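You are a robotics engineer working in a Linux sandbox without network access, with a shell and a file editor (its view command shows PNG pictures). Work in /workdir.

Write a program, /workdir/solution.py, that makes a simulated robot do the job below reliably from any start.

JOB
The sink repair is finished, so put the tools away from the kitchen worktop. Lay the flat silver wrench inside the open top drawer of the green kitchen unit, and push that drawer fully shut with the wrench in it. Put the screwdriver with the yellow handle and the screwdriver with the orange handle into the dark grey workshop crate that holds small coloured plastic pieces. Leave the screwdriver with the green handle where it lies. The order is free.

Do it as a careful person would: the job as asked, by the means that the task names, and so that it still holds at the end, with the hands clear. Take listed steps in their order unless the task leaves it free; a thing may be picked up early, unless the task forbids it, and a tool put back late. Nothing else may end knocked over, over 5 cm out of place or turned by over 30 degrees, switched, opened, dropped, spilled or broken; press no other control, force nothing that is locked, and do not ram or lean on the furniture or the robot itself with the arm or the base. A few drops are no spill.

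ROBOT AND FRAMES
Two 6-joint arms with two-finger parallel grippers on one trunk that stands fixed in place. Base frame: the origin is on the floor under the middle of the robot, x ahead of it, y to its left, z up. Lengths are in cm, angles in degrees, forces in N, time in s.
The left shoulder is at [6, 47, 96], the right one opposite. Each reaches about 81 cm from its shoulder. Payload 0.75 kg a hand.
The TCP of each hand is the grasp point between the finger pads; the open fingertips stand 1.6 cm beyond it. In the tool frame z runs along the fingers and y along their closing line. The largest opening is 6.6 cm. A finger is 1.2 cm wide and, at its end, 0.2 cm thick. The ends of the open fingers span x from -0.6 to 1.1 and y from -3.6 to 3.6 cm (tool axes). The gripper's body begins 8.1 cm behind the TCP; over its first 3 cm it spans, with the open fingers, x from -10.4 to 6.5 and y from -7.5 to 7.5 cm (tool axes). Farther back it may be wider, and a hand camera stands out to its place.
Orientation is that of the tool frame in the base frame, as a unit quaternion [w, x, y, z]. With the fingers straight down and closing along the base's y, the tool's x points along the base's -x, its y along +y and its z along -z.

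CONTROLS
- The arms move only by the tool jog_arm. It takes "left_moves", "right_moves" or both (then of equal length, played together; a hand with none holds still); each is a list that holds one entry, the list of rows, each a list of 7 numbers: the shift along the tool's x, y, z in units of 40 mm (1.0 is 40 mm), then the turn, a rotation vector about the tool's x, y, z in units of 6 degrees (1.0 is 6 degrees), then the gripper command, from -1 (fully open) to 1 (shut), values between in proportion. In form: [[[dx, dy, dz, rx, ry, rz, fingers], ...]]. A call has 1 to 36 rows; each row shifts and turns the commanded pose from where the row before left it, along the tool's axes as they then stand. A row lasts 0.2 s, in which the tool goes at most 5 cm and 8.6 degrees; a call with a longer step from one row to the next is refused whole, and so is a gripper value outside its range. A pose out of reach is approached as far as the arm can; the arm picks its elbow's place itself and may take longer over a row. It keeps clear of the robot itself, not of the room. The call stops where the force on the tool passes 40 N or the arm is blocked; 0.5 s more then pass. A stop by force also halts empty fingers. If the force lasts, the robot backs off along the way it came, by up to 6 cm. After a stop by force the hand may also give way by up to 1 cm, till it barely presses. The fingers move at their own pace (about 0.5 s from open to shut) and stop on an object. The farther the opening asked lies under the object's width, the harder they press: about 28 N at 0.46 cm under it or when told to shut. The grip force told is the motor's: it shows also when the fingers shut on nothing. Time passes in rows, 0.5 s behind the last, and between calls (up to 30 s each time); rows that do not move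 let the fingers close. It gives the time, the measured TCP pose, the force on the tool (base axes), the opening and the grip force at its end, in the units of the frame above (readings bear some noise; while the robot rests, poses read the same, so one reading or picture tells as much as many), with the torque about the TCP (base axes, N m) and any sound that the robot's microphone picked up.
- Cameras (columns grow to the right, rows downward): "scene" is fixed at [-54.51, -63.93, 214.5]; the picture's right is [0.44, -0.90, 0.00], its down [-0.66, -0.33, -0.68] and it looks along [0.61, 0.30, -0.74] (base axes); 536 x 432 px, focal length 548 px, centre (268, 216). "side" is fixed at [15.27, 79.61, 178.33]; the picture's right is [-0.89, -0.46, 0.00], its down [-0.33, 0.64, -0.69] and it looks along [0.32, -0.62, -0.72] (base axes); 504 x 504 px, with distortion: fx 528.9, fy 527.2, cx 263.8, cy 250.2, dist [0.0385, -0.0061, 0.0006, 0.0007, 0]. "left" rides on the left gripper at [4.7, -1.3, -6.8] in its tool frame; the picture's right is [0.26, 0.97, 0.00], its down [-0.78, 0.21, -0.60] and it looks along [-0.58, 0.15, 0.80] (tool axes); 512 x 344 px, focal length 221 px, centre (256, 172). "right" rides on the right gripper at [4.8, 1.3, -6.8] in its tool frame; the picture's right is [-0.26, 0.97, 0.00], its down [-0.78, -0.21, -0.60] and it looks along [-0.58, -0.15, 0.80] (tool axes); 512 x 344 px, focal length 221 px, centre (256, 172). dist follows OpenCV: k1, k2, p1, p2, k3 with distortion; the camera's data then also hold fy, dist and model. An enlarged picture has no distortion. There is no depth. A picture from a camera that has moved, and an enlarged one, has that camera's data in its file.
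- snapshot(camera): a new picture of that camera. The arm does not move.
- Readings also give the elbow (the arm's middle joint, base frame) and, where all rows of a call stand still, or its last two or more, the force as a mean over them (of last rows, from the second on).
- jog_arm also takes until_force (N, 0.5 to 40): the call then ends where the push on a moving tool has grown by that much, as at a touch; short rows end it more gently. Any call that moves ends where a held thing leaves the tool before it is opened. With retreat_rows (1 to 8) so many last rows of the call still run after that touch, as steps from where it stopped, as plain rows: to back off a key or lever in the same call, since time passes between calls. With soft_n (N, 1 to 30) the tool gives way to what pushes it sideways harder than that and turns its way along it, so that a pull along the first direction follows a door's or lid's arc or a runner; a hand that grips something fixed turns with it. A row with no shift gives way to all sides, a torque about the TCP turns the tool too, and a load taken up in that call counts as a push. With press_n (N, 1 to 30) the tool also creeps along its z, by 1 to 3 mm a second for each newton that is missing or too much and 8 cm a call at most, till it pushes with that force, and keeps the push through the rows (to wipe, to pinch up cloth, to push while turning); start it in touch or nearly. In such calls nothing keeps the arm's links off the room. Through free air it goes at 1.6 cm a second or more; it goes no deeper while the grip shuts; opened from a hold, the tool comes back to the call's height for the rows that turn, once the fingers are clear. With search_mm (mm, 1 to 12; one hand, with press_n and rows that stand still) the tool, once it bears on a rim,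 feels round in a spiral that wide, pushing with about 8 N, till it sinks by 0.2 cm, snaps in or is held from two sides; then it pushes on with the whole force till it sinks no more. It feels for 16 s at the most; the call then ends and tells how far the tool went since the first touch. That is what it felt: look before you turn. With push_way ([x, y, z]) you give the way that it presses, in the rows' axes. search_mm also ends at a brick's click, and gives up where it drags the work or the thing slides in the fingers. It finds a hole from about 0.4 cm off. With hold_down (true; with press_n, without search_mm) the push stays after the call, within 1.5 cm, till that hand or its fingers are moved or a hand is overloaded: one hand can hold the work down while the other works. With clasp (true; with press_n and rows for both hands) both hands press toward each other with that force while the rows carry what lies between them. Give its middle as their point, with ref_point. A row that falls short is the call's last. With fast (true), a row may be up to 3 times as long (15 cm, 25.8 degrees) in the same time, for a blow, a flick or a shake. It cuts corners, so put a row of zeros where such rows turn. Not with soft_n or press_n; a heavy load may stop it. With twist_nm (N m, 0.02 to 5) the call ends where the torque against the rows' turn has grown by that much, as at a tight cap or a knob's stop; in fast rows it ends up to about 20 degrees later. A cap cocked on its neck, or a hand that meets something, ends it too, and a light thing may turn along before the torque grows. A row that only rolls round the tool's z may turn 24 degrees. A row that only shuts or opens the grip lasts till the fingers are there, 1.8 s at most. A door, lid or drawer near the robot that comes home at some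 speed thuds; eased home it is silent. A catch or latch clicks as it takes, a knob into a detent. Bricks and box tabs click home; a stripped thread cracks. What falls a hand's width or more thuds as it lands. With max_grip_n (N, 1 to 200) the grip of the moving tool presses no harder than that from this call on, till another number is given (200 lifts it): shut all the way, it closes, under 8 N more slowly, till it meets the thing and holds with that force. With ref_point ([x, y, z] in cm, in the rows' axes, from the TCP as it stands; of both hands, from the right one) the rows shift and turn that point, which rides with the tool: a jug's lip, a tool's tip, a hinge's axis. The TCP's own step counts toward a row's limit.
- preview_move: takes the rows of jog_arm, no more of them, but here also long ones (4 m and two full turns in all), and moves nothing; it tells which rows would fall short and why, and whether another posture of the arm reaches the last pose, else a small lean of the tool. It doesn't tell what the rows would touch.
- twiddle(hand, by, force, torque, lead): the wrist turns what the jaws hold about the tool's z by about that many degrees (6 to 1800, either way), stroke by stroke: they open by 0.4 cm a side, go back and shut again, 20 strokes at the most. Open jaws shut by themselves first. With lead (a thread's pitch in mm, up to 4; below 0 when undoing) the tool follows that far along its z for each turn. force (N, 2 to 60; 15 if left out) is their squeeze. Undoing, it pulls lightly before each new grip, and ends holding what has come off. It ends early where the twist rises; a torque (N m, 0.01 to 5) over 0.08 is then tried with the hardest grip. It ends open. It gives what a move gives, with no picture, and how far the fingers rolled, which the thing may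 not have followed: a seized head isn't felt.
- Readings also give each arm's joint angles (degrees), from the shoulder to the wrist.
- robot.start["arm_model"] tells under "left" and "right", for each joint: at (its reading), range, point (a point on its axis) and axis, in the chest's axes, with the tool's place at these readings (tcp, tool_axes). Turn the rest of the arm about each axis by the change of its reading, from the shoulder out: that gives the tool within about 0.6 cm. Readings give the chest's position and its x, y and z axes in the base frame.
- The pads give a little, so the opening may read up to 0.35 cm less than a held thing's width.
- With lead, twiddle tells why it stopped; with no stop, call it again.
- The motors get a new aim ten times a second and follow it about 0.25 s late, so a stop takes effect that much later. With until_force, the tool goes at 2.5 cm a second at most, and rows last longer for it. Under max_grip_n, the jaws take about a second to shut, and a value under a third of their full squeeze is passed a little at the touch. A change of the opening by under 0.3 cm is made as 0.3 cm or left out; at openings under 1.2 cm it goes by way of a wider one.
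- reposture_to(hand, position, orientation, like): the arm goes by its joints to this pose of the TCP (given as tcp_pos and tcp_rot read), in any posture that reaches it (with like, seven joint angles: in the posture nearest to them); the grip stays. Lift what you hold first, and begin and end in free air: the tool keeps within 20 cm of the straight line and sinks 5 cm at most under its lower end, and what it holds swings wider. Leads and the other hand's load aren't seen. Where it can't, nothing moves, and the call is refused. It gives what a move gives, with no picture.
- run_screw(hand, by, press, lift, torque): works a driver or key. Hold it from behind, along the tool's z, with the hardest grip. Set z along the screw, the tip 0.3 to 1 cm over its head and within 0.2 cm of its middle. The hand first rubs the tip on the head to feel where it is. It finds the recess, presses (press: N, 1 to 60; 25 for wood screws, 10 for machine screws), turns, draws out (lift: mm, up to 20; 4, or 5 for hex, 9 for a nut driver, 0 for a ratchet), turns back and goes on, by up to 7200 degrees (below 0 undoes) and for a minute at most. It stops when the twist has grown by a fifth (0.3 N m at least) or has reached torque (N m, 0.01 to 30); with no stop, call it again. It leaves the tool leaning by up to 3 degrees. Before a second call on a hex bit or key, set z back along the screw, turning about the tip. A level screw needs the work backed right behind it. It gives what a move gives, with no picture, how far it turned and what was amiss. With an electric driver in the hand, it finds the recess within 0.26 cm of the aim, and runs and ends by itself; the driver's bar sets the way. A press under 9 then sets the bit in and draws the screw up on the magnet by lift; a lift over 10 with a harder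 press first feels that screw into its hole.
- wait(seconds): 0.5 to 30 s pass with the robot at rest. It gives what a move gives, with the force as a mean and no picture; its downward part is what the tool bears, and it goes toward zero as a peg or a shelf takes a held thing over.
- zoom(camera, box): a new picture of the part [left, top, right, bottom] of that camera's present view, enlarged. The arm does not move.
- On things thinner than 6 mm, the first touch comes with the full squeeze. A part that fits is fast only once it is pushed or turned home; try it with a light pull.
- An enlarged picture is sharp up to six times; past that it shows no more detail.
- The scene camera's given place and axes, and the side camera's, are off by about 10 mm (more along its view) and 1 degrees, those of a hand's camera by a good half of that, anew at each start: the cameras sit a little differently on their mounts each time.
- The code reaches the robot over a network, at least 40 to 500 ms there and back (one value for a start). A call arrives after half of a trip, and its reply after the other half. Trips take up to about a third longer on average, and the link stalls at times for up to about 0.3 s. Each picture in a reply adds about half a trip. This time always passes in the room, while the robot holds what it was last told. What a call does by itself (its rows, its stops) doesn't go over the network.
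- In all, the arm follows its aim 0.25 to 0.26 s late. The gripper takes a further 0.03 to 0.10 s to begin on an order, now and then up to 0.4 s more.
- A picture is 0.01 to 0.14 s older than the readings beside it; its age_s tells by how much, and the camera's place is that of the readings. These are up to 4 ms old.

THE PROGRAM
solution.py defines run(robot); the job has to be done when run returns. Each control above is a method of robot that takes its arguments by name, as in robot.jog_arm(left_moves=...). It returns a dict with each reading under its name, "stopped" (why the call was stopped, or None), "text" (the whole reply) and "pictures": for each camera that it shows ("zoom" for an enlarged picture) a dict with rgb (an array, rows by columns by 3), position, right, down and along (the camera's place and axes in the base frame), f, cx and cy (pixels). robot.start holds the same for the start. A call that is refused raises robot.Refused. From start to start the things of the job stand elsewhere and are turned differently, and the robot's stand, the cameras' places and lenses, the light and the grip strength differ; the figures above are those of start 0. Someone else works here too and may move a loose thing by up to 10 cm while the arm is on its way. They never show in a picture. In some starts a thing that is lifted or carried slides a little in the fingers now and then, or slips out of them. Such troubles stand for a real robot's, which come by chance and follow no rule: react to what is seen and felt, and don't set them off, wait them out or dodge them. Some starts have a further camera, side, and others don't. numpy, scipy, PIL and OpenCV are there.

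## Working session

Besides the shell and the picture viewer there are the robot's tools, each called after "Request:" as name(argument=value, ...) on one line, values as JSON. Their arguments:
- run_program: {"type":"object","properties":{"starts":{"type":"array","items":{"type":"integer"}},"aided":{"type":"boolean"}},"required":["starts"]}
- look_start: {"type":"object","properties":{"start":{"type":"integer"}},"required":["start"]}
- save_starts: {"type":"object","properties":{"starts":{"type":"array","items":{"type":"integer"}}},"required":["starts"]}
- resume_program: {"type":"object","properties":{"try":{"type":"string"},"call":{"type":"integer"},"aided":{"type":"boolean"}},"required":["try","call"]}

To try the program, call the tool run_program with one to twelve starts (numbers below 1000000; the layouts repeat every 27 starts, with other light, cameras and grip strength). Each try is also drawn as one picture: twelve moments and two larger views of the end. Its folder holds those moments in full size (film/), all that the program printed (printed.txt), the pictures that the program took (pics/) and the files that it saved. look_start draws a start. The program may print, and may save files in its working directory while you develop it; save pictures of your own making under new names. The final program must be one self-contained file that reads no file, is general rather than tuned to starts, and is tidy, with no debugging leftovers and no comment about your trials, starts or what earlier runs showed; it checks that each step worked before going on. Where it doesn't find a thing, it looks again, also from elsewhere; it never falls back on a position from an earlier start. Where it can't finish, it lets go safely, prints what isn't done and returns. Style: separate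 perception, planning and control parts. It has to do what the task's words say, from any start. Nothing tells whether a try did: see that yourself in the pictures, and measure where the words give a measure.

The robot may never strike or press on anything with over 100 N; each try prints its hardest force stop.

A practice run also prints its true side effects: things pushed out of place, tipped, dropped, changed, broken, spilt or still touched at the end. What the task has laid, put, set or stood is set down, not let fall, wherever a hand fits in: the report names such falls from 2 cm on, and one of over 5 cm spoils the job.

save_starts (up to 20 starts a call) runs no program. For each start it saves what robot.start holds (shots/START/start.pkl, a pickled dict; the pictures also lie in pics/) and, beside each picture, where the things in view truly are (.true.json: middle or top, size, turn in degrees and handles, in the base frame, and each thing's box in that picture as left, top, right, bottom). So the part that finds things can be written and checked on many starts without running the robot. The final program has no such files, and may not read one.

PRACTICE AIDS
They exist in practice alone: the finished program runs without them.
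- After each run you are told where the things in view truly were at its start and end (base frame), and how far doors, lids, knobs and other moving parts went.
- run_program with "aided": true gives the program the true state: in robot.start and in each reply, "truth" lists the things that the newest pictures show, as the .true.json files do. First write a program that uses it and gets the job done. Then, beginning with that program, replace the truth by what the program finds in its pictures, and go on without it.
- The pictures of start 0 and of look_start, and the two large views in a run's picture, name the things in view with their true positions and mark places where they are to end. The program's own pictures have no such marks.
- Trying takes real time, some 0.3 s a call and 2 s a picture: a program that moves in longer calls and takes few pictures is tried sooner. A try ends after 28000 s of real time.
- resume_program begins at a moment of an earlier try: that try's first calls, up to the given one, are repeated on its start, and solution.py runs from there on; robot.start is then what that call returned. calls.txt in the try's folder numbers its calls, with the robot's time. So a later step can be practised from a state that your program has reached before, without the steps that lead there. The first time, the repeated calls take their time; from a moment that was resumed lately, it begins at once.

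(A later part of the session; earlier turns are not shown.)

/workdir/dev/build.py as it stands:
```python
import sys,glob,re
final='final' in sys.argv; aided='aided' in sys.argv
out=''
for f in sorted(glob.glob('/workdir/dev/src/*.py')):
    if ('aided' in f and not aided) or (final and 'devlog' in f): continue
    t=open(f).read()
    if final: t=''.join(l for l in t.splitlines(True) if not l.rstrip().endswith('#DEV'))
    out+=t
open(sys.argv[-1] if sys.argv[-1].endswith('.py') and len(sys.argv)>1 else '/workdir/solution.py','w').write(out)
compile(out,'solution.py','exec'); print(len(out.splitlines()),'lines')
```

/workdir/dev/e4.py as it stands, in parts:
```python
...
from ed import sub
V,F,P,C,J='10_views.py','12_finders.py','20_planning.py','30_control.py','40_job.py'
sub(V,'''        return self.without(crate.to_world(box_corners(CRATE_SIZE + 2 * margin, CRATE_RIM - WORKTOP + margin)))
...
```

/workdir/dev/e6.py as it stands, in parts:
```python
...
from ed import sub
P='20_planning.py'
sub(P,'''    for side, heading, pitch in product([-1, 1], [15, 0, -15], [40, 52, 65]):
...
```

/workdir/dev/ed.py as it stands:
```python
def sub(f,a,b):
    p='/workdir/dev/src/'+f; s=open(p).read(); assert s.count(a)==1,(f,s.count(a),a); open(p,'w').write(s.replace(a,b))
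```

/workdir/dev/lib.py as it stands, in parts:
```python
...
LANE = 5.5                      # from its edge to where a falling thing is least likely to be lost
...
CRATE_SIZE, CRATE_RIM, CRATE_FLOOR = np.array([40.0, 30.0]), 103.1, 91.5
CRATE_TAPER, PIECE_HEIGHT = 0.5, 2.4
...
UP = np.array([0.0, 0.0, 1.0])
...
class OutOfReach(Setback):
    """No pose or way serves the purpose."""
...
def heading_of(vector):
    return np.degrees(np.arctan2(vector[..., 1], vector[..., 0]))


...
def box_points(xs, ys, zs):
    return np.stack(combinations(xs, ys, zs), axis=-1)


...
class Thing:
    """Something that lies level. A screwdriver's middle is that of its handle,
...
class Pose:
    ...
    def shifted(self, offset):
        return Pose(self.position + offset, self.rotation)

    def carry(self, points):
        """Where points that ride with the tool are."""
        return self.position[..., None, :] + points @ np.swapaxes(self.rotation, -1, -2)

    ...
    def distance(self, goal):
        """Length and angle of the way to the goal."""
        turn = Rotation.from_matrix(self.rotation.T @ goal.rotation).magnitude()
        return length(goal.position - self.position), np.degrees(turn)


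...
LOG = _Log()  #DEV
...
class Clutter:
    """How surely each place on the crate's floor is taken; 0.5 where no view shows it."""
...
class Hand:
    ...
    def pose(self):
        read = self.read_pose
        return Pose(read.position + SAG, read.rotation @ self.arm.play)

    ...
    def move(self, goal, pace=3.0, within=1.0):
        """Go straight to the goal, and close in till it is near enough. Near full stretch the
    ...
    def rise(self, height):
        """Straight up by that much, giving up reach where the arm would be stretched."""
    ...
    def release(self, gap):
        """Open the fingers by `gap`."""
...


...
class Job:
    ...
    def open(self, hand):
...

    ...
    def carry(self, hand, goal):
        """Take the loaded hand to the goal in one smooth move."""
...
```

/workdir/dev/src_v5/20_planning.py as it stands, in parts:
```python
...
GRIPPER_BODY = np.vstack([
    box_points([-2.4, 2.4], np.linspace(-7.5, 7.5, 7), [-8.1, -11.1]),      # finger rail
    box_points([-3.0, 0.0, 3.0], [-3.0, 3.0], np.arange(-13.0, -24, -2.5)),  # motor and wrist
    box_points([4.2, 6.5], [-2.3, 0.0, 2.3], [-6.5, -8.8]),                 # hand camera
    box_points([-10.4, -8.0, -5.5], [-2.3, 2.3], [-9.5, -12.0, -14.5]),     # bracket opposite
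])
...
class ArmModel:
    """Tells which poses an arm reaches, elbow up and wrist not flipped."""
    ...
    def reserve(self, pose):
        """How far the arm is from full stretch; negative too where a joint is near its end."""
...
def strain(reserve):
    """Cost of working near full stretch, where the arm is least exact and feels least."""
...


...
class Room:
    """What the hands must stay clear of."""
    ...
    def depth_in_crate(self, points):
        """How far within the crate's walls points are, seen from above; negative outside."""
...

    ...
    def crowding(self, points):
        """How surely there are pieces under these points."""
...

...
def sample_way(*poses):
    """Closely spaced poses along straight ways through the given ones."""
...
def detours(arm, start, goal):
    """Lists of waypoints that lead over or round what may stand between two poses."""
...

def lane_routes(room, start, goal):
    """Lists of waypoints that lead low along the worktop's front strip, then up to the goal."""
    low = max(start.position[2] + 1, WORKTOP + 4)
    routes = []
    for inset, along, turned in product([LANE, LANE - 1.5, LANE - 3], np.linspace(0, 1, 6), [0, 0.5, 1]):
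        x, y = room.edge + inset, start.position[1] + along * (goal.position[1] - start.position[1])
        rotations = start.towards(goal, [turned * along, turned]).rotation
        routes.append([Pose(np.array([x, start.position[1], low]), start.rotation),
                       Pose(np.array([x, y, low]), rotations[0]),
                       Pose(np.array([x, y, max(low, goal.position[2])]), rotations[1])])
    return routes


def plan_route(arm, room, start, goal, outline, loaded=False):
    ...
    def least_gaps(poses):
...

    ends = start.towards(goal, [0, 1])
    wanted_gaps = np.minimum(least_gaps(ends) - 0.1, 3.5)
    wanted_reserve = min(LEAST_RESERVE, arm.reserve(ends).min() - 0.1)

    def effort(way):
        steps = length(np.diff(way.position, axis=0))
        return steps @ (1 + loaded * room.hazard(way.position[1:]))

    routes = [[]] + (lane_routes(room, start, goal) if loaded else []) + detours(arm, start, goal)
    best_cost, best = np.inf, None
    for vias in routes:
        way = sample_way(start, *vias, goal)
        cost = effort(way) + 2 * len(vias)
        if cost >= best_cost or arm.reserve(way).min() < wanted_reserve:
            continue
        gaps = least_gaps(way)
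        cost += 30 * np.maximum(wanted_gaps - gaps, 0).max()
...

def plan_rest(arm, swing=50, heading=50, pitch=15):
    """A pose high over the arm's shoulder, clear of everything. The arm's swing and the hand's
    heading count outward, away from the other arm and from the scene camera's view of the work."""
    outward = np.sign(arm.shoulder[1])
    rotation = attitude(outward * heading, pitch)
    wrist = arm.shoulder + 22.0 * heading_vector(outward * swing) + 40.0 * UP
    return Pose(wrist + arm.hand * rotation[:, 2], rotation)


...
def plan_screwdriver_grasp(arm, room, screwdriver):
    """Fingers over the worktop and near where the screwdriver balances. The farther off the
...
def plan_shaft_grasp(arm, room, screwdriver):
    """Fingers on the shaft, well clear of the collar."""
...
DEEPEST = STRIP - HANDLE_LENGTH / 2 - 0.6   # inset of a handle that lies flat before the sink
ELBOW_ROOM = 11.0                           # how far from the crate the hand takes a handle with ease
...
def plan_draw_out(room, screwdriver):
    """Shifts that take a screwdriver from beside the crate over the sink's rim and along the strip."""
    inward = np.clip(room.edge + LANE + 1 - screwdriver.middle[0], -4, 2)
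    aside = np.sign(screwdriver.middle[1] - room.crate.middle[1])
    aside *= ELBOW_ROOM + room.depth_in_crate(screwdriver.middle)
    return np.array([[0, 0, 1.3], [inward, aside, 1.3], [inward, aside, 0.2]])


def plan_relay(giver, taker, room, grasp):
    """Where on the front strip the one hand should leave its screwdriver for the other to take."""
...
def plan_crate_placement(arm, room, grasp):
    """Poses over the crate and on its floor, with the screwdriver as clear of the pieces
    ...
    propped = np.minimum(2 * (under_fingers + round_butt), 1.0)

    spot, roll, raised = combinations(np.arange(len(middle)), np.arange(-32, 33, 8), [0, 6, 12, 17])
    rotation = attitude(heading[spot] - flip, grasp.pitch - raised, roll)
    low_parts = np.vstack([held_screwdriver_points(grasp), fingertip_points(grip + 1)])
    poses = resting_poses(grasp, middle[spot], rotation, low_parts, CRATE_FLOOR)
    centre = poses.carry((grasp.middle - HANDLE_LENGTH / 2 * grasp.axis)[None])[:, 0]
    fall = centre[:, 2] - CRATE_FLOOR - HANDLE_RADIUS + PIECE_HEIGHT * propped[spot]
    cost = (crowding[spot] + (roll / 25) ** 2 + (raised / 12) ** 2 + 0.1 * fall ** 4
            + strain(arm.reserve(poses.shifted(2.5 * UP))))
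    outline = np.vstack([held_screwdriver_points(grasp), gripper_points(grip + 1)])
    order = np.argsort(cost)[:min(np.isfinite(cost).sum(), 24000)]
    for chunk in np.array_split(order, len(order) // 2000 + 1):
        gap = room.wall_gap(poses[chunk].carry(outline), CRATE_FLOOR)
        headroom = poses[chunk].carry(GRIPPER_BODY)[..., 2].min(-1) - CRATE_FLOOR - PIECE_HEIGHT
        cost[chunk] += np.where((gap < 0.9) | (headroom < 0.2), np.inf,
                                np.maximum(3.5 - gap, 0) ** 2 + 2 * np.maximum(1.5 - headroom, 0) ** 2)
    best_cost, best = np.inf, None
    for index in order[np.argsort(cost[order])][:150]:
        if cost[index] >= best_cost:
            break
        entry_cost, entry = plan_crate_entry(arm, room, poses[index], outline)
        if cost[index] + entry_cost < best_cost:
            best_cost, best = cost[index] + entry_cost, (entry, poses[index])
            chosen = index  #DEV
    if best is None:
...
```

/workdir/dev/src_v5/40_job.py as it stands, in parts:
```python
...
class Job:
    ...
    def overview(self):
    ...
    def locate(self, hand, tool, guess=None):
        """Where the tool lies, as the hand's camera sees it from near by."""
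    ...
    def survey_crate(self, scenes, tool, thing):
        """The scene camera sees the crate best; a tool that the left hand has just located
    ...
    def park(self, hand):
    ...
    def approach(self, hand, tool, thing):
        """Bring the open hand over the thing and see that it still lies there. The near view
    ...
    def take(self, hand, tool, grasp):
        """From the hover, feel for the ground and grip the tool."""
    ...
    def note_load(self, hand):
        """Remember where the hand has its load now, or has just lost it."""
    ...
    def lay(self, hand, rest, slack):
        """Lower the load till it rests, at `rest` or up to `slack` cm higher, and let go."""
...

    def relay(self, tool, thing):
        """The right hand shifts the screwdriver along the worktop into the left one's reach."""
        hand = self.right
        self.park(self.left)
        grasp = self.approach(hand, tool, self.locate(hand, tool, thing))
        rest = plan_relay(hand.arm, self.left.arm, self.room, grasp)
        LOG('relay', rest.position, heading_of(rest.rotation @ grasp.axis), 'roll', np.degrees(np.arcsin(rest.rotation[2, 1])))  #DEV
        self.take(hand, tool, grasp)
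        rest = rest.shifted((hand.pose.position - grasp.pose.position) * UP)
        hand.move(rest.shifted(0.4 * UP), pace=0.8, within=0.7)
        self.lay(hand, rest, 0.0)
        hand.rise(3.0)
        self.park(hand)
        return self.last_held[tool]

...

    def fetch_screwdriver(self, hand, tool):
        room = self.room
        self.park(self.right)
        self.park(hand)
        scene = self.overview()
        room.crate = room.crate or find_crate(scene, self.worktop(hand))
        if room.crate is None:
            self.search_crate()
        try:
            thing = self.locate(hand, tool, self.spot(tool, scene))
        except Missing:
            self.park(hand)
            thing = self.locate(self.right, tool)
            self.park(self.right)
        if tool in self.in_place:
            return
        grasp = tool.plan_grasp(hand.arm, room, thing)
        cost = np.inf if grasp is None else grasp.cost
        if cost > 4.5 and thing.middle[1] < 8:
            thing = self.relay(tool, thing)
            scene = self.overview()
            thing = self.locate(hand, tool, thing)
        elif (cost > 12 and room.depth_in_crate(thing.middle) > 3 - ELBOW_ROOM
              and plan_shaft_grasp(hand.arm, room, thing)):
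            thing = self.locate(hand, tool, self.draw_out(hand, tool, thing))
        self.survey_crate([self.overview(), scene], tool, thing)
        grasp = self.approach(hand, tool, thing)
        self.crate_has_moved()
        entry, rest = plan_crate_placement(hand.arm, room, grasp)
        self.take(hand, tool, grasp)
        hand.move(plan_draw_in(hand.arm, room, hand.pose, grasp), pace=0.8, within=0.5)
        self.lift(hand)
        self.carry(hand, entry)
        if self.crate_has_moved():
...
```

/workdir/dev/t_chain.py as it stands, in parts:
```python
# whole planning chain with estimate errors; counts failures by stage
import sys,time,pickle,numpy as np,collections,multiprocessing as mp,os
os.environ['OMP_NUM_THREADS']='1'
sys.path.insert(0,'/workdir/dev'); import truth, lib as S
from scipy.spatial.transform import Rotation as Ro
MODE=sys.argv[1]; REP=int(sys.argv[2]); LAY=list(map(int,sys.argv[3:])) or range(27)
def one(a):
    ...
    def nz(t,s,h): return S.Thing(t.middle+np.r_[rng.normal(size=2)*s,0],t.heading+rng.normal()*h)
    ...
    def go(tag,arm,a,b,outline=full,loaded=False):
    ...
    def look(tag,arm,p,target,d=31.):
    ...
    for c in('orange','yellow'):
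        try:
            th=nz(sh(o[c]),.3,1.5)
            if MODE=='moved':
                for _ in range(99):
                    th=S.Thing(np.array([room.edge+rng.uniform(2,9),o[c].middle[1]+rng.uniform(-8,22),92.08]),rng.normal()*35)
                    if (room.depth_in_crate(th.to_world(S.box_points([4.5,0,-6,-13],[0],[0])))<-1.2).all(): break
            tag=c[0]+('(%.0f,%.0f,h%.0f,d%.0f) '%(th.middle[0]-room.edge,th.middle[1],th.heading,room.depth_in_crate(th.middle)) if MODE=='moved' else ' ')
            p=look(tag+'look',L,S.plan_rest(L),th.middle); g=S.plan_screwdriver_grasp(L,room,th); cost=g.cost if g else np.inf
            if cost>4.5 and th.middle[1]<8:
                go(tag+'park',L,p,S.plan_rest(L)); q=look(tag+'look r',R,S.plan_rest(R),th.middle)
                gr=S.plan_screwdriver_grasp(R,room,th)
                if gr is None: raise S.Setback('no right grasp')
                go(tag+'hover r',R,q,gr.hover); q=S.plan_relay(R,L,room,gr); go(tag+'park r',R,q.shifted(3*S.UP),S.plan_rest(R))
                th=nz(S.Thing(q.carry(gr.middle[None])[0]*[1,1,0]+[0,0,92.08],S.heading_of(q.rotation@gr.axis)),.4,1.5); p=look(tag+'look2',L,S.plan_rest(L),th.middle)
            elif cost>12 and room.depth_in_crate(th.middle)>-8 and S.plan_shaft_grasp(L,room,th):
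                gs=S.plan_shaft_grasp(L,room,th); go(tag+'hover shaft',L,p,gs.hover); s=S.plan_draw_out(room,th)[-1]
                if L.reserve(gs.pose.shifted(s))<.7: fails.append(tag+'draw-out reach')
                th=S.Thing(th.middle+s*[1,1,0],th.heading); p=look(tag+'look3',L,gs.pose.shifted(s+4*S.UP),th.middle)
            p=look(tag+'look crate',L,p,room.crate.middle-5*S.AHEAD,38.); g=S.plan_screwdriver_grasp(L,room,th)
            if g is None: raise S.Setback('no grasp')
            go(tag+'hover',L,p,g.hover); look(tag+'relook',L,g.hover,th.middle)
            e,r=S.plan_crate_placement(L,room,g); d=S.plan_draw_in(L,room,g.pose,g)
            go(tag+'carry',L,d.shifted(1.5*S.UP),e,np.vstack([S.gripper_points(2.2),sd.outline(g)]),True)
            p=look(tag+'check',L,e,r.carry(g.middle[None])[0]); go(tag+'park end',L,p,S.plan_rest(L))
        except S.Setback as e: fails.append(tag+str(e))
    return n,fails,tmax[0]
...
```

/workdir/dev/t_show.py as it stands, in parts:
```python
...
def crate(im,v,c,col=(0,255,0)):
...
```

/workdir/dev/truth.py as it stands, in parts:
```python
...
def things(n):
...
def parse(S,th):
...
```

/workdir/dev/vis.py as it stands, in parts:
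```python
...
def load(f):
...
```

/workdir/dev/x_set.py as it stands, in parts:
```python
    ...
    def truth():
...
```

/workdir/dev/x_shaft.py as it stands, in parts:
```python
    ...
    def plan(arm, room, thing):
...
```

```bash
cd /workdir && python3 - <<'E'
import sys; sys.path.insert(0,'/workdir/dev')
from ed import sub
P='20_planning.py'
sub(P,'''def lane_routes(room, start, goal):''','''def sidesteps(start, goal):
    """Lists of waypoints that leave one pose and enter the other from the front or a side."""
    shifts = box_points([0.0, -5.0, -12.0], [0.0, -6.0, 6.0], [0.0, 6.0, 14.0])[1:]
    ways_out, ways_in = ([[]] + [[pose.shifted(shift)] for shift in shifts] for pose in (start, goal))
    return [way_out + way_in for way_out, way_in in product(ways_out, ways_in)]


def lane_routes(room, start, goal):''')
s=open('/workdir/dev/src/'+P).read()
a=s.index('    routes = [[]] + (lane_routes'); b=s.index('def plan_rest')
s=s[:a]+'''    def best_of(routes):
        best_cost, best = np.inf, None
        for vias in routes:
            way = sample_way(start, *vias, goal)
            cost = effort(way) + 2 * len(vias)
            if cost >= best_cost or arm.reserve(way).min() < wanted_reserve:
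                continue
            gaps = least_gaps(way)
            cost += 30 * np.maximum(wanted_gaps - gaps, 0).max()
            if cost < best_cost and (gaps >= np.minimum(wanted_gaps, 1.5)).all():
                best_cost, best = cost, vias + [goal]
            if not loaded and best_cost < start.distance(goal)[0] + 2:
                break
        return best

    lanes = lane_routes(room, start, goal) if loaded else []
    route = best_of([[]] + lanes + detours(arm, start, goal)) or best_of(sidesteps(start, goal))
    if route is None:
        raise OutOfReach("there is no clear way for the hand")
    return route


'''+s[b:]
open('/workdir/dev/src/'+P,'w').write(s)
E
python3 dev/build.py dev/lib.py
sed -i "s/^import sys,time,pickle,numpy as np,collections,multiprocessing as mp,os/import os; os.environ['OMP_NUM_THREADS']=os.environ['OPENBLAS_NUM_THREADS']='1'\nimport sys,time,pickle,numpy as np,collections,multiprocessing as mp/" dev/t_chain.py
cat > /tmp/t.py <<'E'
import os; os.environ['OMP_NUM_THREADS']=os.environ['OPENBLAS_NUM_THREADS']='1'
import sys,pickle,time,numpy as np
sys.path.insert(0,'/workdir/dev'); import truth, lib as S
from scipy.spatial.transform import Rotation as Ro
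np.set_printoptions(precision=1,suppress=True,linewidth=200)
n=15; st=pickle.load(open(f'/workdir/shots/{n}/start.pkl','rb')); o=truth.parse(S,truth.things(n)); o['crate'].middle[2]=91
L=S.ArmModel(st['arm_model']['left'],np.array(st['chest position']))
rng=np.random.default_rng(3); pe=S.plan_crate_entry; calls=[]
def spy(arm,room,rest,outline):
    r=pe(arm,room,rest,outline); calls.append((r[0],rest)); return r
S.plan_crate_entry=spy
for k in range(10):
    L.play=Ro.from_rotvec(rng.normal(size=3)*1.8,degrees=True).as_matrix()
    room=S.Room(50.6,S.Thing(o['crate'].middle+np.r_[rng.normal(size=2)*.6,0],o['crate'].heading+rng.normal()),None,S.Clutter()); room.clutter.map[:]=.1
    g=S.plan_screwdriver_grasp(L,room,S.Thing(np.array([53,5,92.08]),0.)); calls.clear(); t0=time.time()
    try: S.plan_crate_placement(L,room,g); out=S.LOG.lines[-1][:110]
    except S.Setback as e: out='FAIL'
    print(k,'%.1fs'%(time.time()-t0),g.pitch,len(calls),sum(np.isfinite(c) for c,_ in calls),out, calls[0][1].position if calls else '')
E
python3 /tmp/t.py
```

```text
1933 lines
0 1.3s 36.0 32 32 crate placement 4.01 [ 64.    44.66 108.61] [64.   44.66 93.21] 4.31 10.79 fall 0.96 raised 0 roll 0 crowding  [62.8 45.6 93.2]
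1 2.6s 30.0 150 150 crate placement 3.17 [ 66.24  47.45 109.04] [66.24 47.45 93.19] 3.67 8.08 fall 0.96 raised 0 roll 0 crowding 2 [66.4 49.7 93.2]
2 1.7s 33.0 67 67 crate placement 3.09 [ 63.85  49.54 108.57] [63.85 49.54 93.17] 4.40 10.87 fall 0.96 raised 0 roll 0 crowding  [64.8 45.1 93.2]
3 2.6s 33.0 150 150 crate placement 3.10 [ 64.22  48.33 108.57] [64.22 48.33 93.17] 4.08 10.45 fall 0.96 raised 0 roll 0 crowding  [69.1 36.8 93.2]
4 1.9s 30.0 97 97 crate placement 2.88 [ 63.85  48.46 108.59] [63.85 48.46 93.19] 4.29 10.79 fall 0.96 raised 0 roll 0 crowding  [65.3 43.4 93.2]
5 2.5s 30.0 150 150 crate placement 3.03 [ 62.29  50.94 108.59] [65.28 51.15 93.19] 4.55 8.31 fall 0.96 raised 0 roll 0 crowding 2 [65.2 38.7 93.2]
6 1.0s 30.0 12 12 crate placement 2.88 [ 62.99  51.93 108.59] [62.99 51.93 93.19] 4.52 10.99 fall 0.96 raised 0 roll 0 crowding  [63.9 42.6 93.2]
7 1.4s 33.0 46 46 crate placement 3.09 [ 63.9   50.38 108.57] [63.9  50.38 93.17] 4.22 10.71 fall 0.96 raised 0 roll 0 crowding  [66.3 45.9 93.2]
8 1.0s 30.0 13 13 crate placement 2.88 [ 62.93  45.45 108.59] [62.93 45.45 93.19] 4.77 11.28 fall 0.96 raised 0 roll 0 crowding  [62.9 38.9 93.2]
9 1.0s 33.0 20 20 crate placement 3.09 [ 61.88  46.49 108.57] [61.88 46.49 93.17] 5.45 12.08 fall 0.96 raised 0 roll 0 crowding  [63.  44.3 93.2]
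```

```bash
cd /workdir && python3 - <<'E'
s=open('dev/t_chain.py').read()
s=s.replace("        except S.Setback as e: fails.append(tag+str(e))","        except S.Setback as e:\n            fails.append(tag+str(e))\n            if 'no place in' in str(e): pickle.dump((L,room,g),open(f'/tmp/fail_{n}_{k}_{c}.pkl','wb'))")
open('dev/t_chain.py','w').write(s)
E
time python3 dev/t_chain.py start 16 15; cat > /tmp/t.py <<'E'
import sys,pickle,glob,numpy as np
sys.path.insert(0,'/workdir/dev'); import lib as S
np.set_printoptions(precision=1,suppress=True,linewidth=200)
pe=S.plan_crate_entry; calls=[]
def spy(arm,room,rest,outline):
    r=pe(arm,room,rest,outline); calls.append((r[0],rest)); return r
S.plan_crate_entry=spy
for f in glob.glob('/tmp/fail_*.pkl'):
    L,room,g=pickle.load(open(f,'rb')); calls.clear()
    try: S.plan_crate_placement(L,room,g); print('ok')
    except S.Setback: print(f,g.pitch,g.skew,g.cost,g.axis,g.middle,len(calls),room.crate)
    for c,r in calls[:3]: print(r.position,L.reserve(r))
E
python3 /tmp/t.py
```

```text
16 chains; 6 with failures; slowest route 0.5 s
15 o there is no place in the crate that the hand reaches; 15 y there is no place in the crate that the hand reaches x5
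/tmp/fail_15_5_yellow.pkl 42.0 -8.0 4.258621676684278 [-0.7  0.   0.7] [-0.8  0.   1.7] 0 Thing(middle=array([64. , 42.7, 91. ]), heading=-85.74897796329337, score=1.0)
/tmp/fail_15_6_yellow.pkl 42.0 -4.0 1.6721662683166105 [-0.7  0.   0.7] [-0.8  0.   1.5] 0 Thing(middle=array([62.8, 43.2, 91. ]), heading=-85.91784444124953, score=1.0)
/tmp/fail_15_9_yellow.pkl 42.0 -8.0 3.9582862341368505 [-0.7  0.   0.7] [-0.6  0.   1.5] 0 Thing(middle=array([63. , 42.5, 91. ]), heading=-85.38576163688234, score=1.0)
/tmp/fail_15_15_yellow.pkl 42.0 -8.0 4.259395622001392 [-0.7  0.   0.7] [-0.8  0.   1.7] 0 Thing(middle=array([63.3, 41.8, 91. ]), heading=-86.99215753754522, score=1.0)
/tmp/fail_15_0_orange.pkl 42.0 8.0 3.1512103321422025 [-0.7  0.   0.7] [-0.4  0.   1.2] 0 Thing(middle=array([61.5, 42. , 91. ]), heading=-87.40388755938974, score=1.0)
/tmp/fail_15_14_yellow.pkl 42.0 -4.0 1.4496651099917397 [-0.7  0.   0.7] [-0.8  0.   1.5] 0 Thing(middle=array([64.8, 42.4, 91. ]), heading=-86.59395529788189, score=1.0)
real	0m47.875s
user	1m30.147s
sys	0m1.761s
```

```bash
cd /workdir && python3 - <<'E'
import sys; sys.path.insert(0,'/workdir/dev')
from ed import sub
P='20_planning.py'
sub(P,'''    cost = (crowding[spot] + (roll / 25) ** 2 + (raised / 12) ** 2 + 0.1 * fall ** 4
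            + strain(arm.reserve(poses.shifted(2.5 * UP))))
''','''    headroom = poses.position[:, 2] + (rotation[:, 2] @ GRIPPER_BODY.T).min(-1) - CRATE_FLOOR - PIECE_HEIGHT
    cost = (crowding[spot] + (roll / 25) ** 2 + (raised / 12) ** 2 + 0.1 * fall ** 4
            + np.where(headroom < 0.2, np.inf, 2 * np.maximum(1.5 - headroom, 0) ** 2)
            + strain(arm.reserve(poses.shifted(2.5 * UP))))
''')
sub(P,'''        headroom = poses[chunk].carry(GRIPPER_BODY)[..., 2].min(-1) - CRATE_FLOOR - PIECE_HEIGHT
        cost[chunk] += np.where((gap < 0.9) | (headroom < 0.2), np.inf,
                                np.maximum(3.5 - gap, 0) ** 2 + 2 * np.maximum(1.5 - headroom, 0) ** 2)
''','''        cost[chunk] += np.where(gap < 0.9, np.inf, np.maximum(3.5 - gap, 0) ** 2)
''')
E
python3 dev/build.py dev/lib.py; /usr/bin/time -f "%es %MkB" python3 /tmp/t.py 2>&1 | grep -v '^\['; rm /tmp/fail_*; time python3 dev/t_chain.py start 16 15; time python3 dev/t_chain.py moved 4
```

```text
1933 lines
bash: line 75: /usr/bin/time: No such file or directory
16 chains; 0 with failures; slowest route 0.5 s

108 chains; 16 with failures; slowest route 0.4 s
2 y(4,6,h-80,d-24) no right grasp; 2 y(8,-3,h7,d-31) no right grasp; 3 W no wrench grasp; 3 o(6,8,h37,d-18) no right grasp; 3 y(5,6,h-2,d-21) no right grasp; 3 y(6,-2,h-29,d-29) no right grasp; 7 W no wrench grasp; 9 y(8,5,h11,d-21) no right grasp; 16 o(4,36,h-67,d-3) there is no place in the crate that the hand reaches; 18 y(8,6,h13,d-16) no right grasp; 20 y(8,1,h-34,d-26) no right grasp; 21 W no wrench grasp; 21 y(9,8,h28,d-17) no right grasp; 23 y(6,2,h-106,d-34) there is no place that both hands reach; 23 y(9,6,h30,d-29) no right grasp; 24 y(8,-1,h-147,d-42) there is no place that both hands reach; 25 W no wrench grasp
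real	0m53.268s
user	1m37.825s
sys	0m3.147s

real	5m47.160s
user	11m12.125s
sys	0m11.559s
```

```bash
cd /workdir && python3 - <<'E'
import sys; sys.path.insert(0,'/workdir/dev')
from ed import sub
P='20_planning.py'; J='40_job.py'
sub(P,'''    """Shifts that take a screwdriver from beside the crate over the sink's rim and along the strip."""
    inward = np.clip(room.edge + LANE + 1 - screwdriver.middle[0], -4, 2)
    aside = np.sign(screwdriver.middle[1] - room.crate.middle[1])
    aside *= ELBOW_ROOM + room.depth_in_crate(screwdriver.middle)
''','''    """Shifts that take a screwdriver over the sink's rim to the front strip, clear of the crate."""
    inward = room.edge + DEEPEST - screwdriver.middle[0]
    aside = np.sign(screwdriver.middle[1] - room.crate.middle[1])
    aside *= max(ELBOW_ROOM + room.depth_in_crate(screwdriver.middle), 0)
''')
s=open('/workdir/dev/src/'+J).read()
a=s.index('    def relay(self, tool, thing):'); b=s.index('    def fetch_screwdriver')
s=s[:a]+'''    def relay(self, hand, tool, thing):
        """Slide the screwdriver along the worktop into the left hand's reach."""
        grasp = self.approach(hand, tool, thing)
        rest = plan_relay(hand.arm, self.left.arm, self.room, grasp)
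        LOG('relay', rest.position, heading_of(rest.rotation @ grasp.axis), 'roll', np.degrees(np.arcsin(rest.rotation[2, 1])))  #DEV
        self.take(hand, tool, grasp)
        rest = rest.shifted((hand.pose.position - grasp.pose.position) * UP)
        hand.move(rest.shifted(0.4 * UP), pace=0.8, within=0.7)
        self.lay(hand, rest, 0.0)
        hand.rise(3.0)
        return self.last_held[tool]

    def draw_out(self, hand, tool, thing):
        """Shift a screwdriver whose handle is too far off or too near the crate, holding its shaft."""
        by_shaft = replace(tool, plan_grasp=plan_shaft_grasp, widths=(0.15, 1.2), opening=3.5, feel=0.5)
        self.take(hand, by_shaft, self.approach(hand, by_shaft, thing))
        for pose in map(hand.pose.shifted, plan_draw_out(self.room, thing)):
            hand.move(pose, pace=0.6, within=0.6)
        self.note_load(hand)
        hand.release(2.5)
        hand.rise(4.0)
        return self.last_held[by_shaft]

    def shift(self, step, hand, tool, thing):
        """Let one hand shift the screwdriver while the other keeps away; tells where it is left."""
        self.park(self.left if hand is self.right else self.right)
        thing = step(hand, tool, self.locate(hand, tool, thing))
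        self.park(hand)
        return thing

    def make_handy(self, tool, thing):
        """Bring the screwdriver to where the left hand can take it with ease; tells where that is."""
        def cost(hand, plan=tool.plan_grasp):
            on_its_side = hand is self.left or thing.middle[1] < 8
            grasp = plan(hand.arm, self.room, thing) if on_its_side else None
            return np.inf if grasp is None else grasp.cost

        hands = self.left, self.right
        least = min(map(cost, hands))
        if least > 12:
            hand = min(hands, key=partial(cost, plan=plan_shaft_grasp))
            if cost(hand, plan_shaft_grasp) < least - 4:
                thing = self.shift(self.draw_out, hand, tool, thing)
        if cost(self.left) > 4.5 and cost(self.right) < np.inf:
            thing = self.shift(self.relay, self.right, tool, thing)
        return thing

'''+s[b:]
a=s.index('        grasp = tool.plan_grasp(hand.arm, room, thing)\n        cost = np.inf'); b=s.index('        self.survey_crate([self.overview(), scene]')
s=s[:a]+'''        shifted = self.make_handy(tool, thing)
        if shifted is not thing:
            scene = self.overview()
            thing = self.locate(hand, tool, shifted)
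'''+s[b:]
open('/workdir/dev/src/'+J,'w').write(s)

s=open('dev/t_chain.py').read()
a=s.index("            p=look(tag+'look',L"); b=s.index("            p=look(tag+'look crate'")
s=s[:a]+'''            p=look(tag+'look',L,S.plan_rest(L),th.middle)
            def cost(A,plan=S.plan_screwdriver_grasp):
                g=plan(A,room,th) if A is L or th.middle[1]<8 else None
                return g.cost if g else np.inf
            least=min(cost(L),cost(R))
            if least>12:
                A=min((L,R),key=lambda A:cost(A,S.plan_shaft_grasp))
                if cost(A,S.plan_shaft_grasp)<least-4:
                    if MODE=='start': fails.append(tag+'(note: draw-out)')
                    gs=S.plan_shaft_grasp(A,room,th); q=look(tag+'look s',A,S.plan_rest(A),th.middle); go(tag+'hover shaft',A,q,gs.hover); s=S.plan_draw_out(room,th)[-1]
                    if A.reserve(gs.pose.shifted(s))<.4: fails.append(tag+'draw-out reach')
                    th=S.Thing(th.middle+s*[1,1,0],th.heading); go(tag+'park s',A,gs.pose.shifted(s+4*S.UP),S.plan_rest(A)); p=look(tag+'look3',L,S.plan_rest(L),th.middle)
            if cost(L)>4.5 and cost(R)<np.inf:
                go(tag+'park',L,p,S.plan_rest(L)); q=look(tag+'look r',R,S.plan_rest(R),th.middle)
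                gr=S.plan_screwdriver_grasp(R,room,th)
                go(tag+'hover r',R,q,gr.hover); q=S.plan_relay(R,L,room,gr); go(tag+'park r',R,q.shifted(3*S.UP),S.plan_rest(R))
                th=nz(S.Thing(q.carry(gr.middle[None])[0]*[1,1,0]+[0,0,92.08],S.heading_of(q.rotation@gr.axis)),.4,1.5); p=look(tag+'look2',L,S.plan_rest(L),th.middle)
'''+s[b:]
open('dev/t_chain.py','w').write(s)
E
python3 dev/build.py dev/lib.py; time python3 dev/t_chain.py moved 4
```

```text
1949 lines
108 chains; 6 with failures; slowest route 0.4 s
3 W no wrench grasp; 7 W no wrench grasp; 21 W no wrench grasp; 23 y(6,2,h-106,d-34) there is no place that both hands reach; 24 y(8,-1,h-147,d-42) there is no place that both hands reach; 25 W no wrench grasp
real	6m6.558s
user	11m50.101s
sys	0m11.776s
```

```bash
cd /workdir && ls dev dev/src && wc -l dev/src/*.py && python3 dev/build.py && wc -l solution.py && ls runs | tail -5
```

```text
dev:
base.py
build.py
chk.py
e1.py
e2.py
e3.py
e4.py
e5.py
e6.py
ed.py
exp.py
fin.py
g.png
grid.py
lg.py
lib.py
lib_old.py
m1.png
m2.png
m3.png
manh.py
map.py
mk.py
mk2.py
mk3.py
mkscene.py
mont.py
old_aided.py
pv.py
rect.py
rp.py
scene.pkl
src
src_v1
src_v2
src_v3
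src_v4_retake
src_v5
summ.py
t1.py
t2.py
t3.py
t_chain.py
t_col.py
t_crate.py
t_fp.py
t_hand.py
t_plan.py
t_plan2.py
t_push.py
t_push2.py
t_push3.py
t_route.py
t_scene.py
t_sd.py
t_sd2.py
t_show.py
t_w.py
truth.py
vis.py
x_drop.py
x_drop2.py
x_drop3.py
x_drop4.py
x_drop5.py
x_out.py
x_res.py
x_set.py
x_shaft.py
x_two.py

dev/src:
00_head.py
01_devlog.py
10_views.py
12_finders.py
20_planning.py
30_control.py
40_job.py
  189 dev/src/00_head.py
   19 dev/src/01_devlog.py
  152 dev/src/10_views.py
  279 dev/src/12_finders.py
  560 dev/src/20_planning.py
  161 dev/src/30_control.py
  589 dev/src/40_job.py
 1949 total
1949 lines
1949 solution.py
041_start617
041_start646
041_start661
041_start686
041_start728
```

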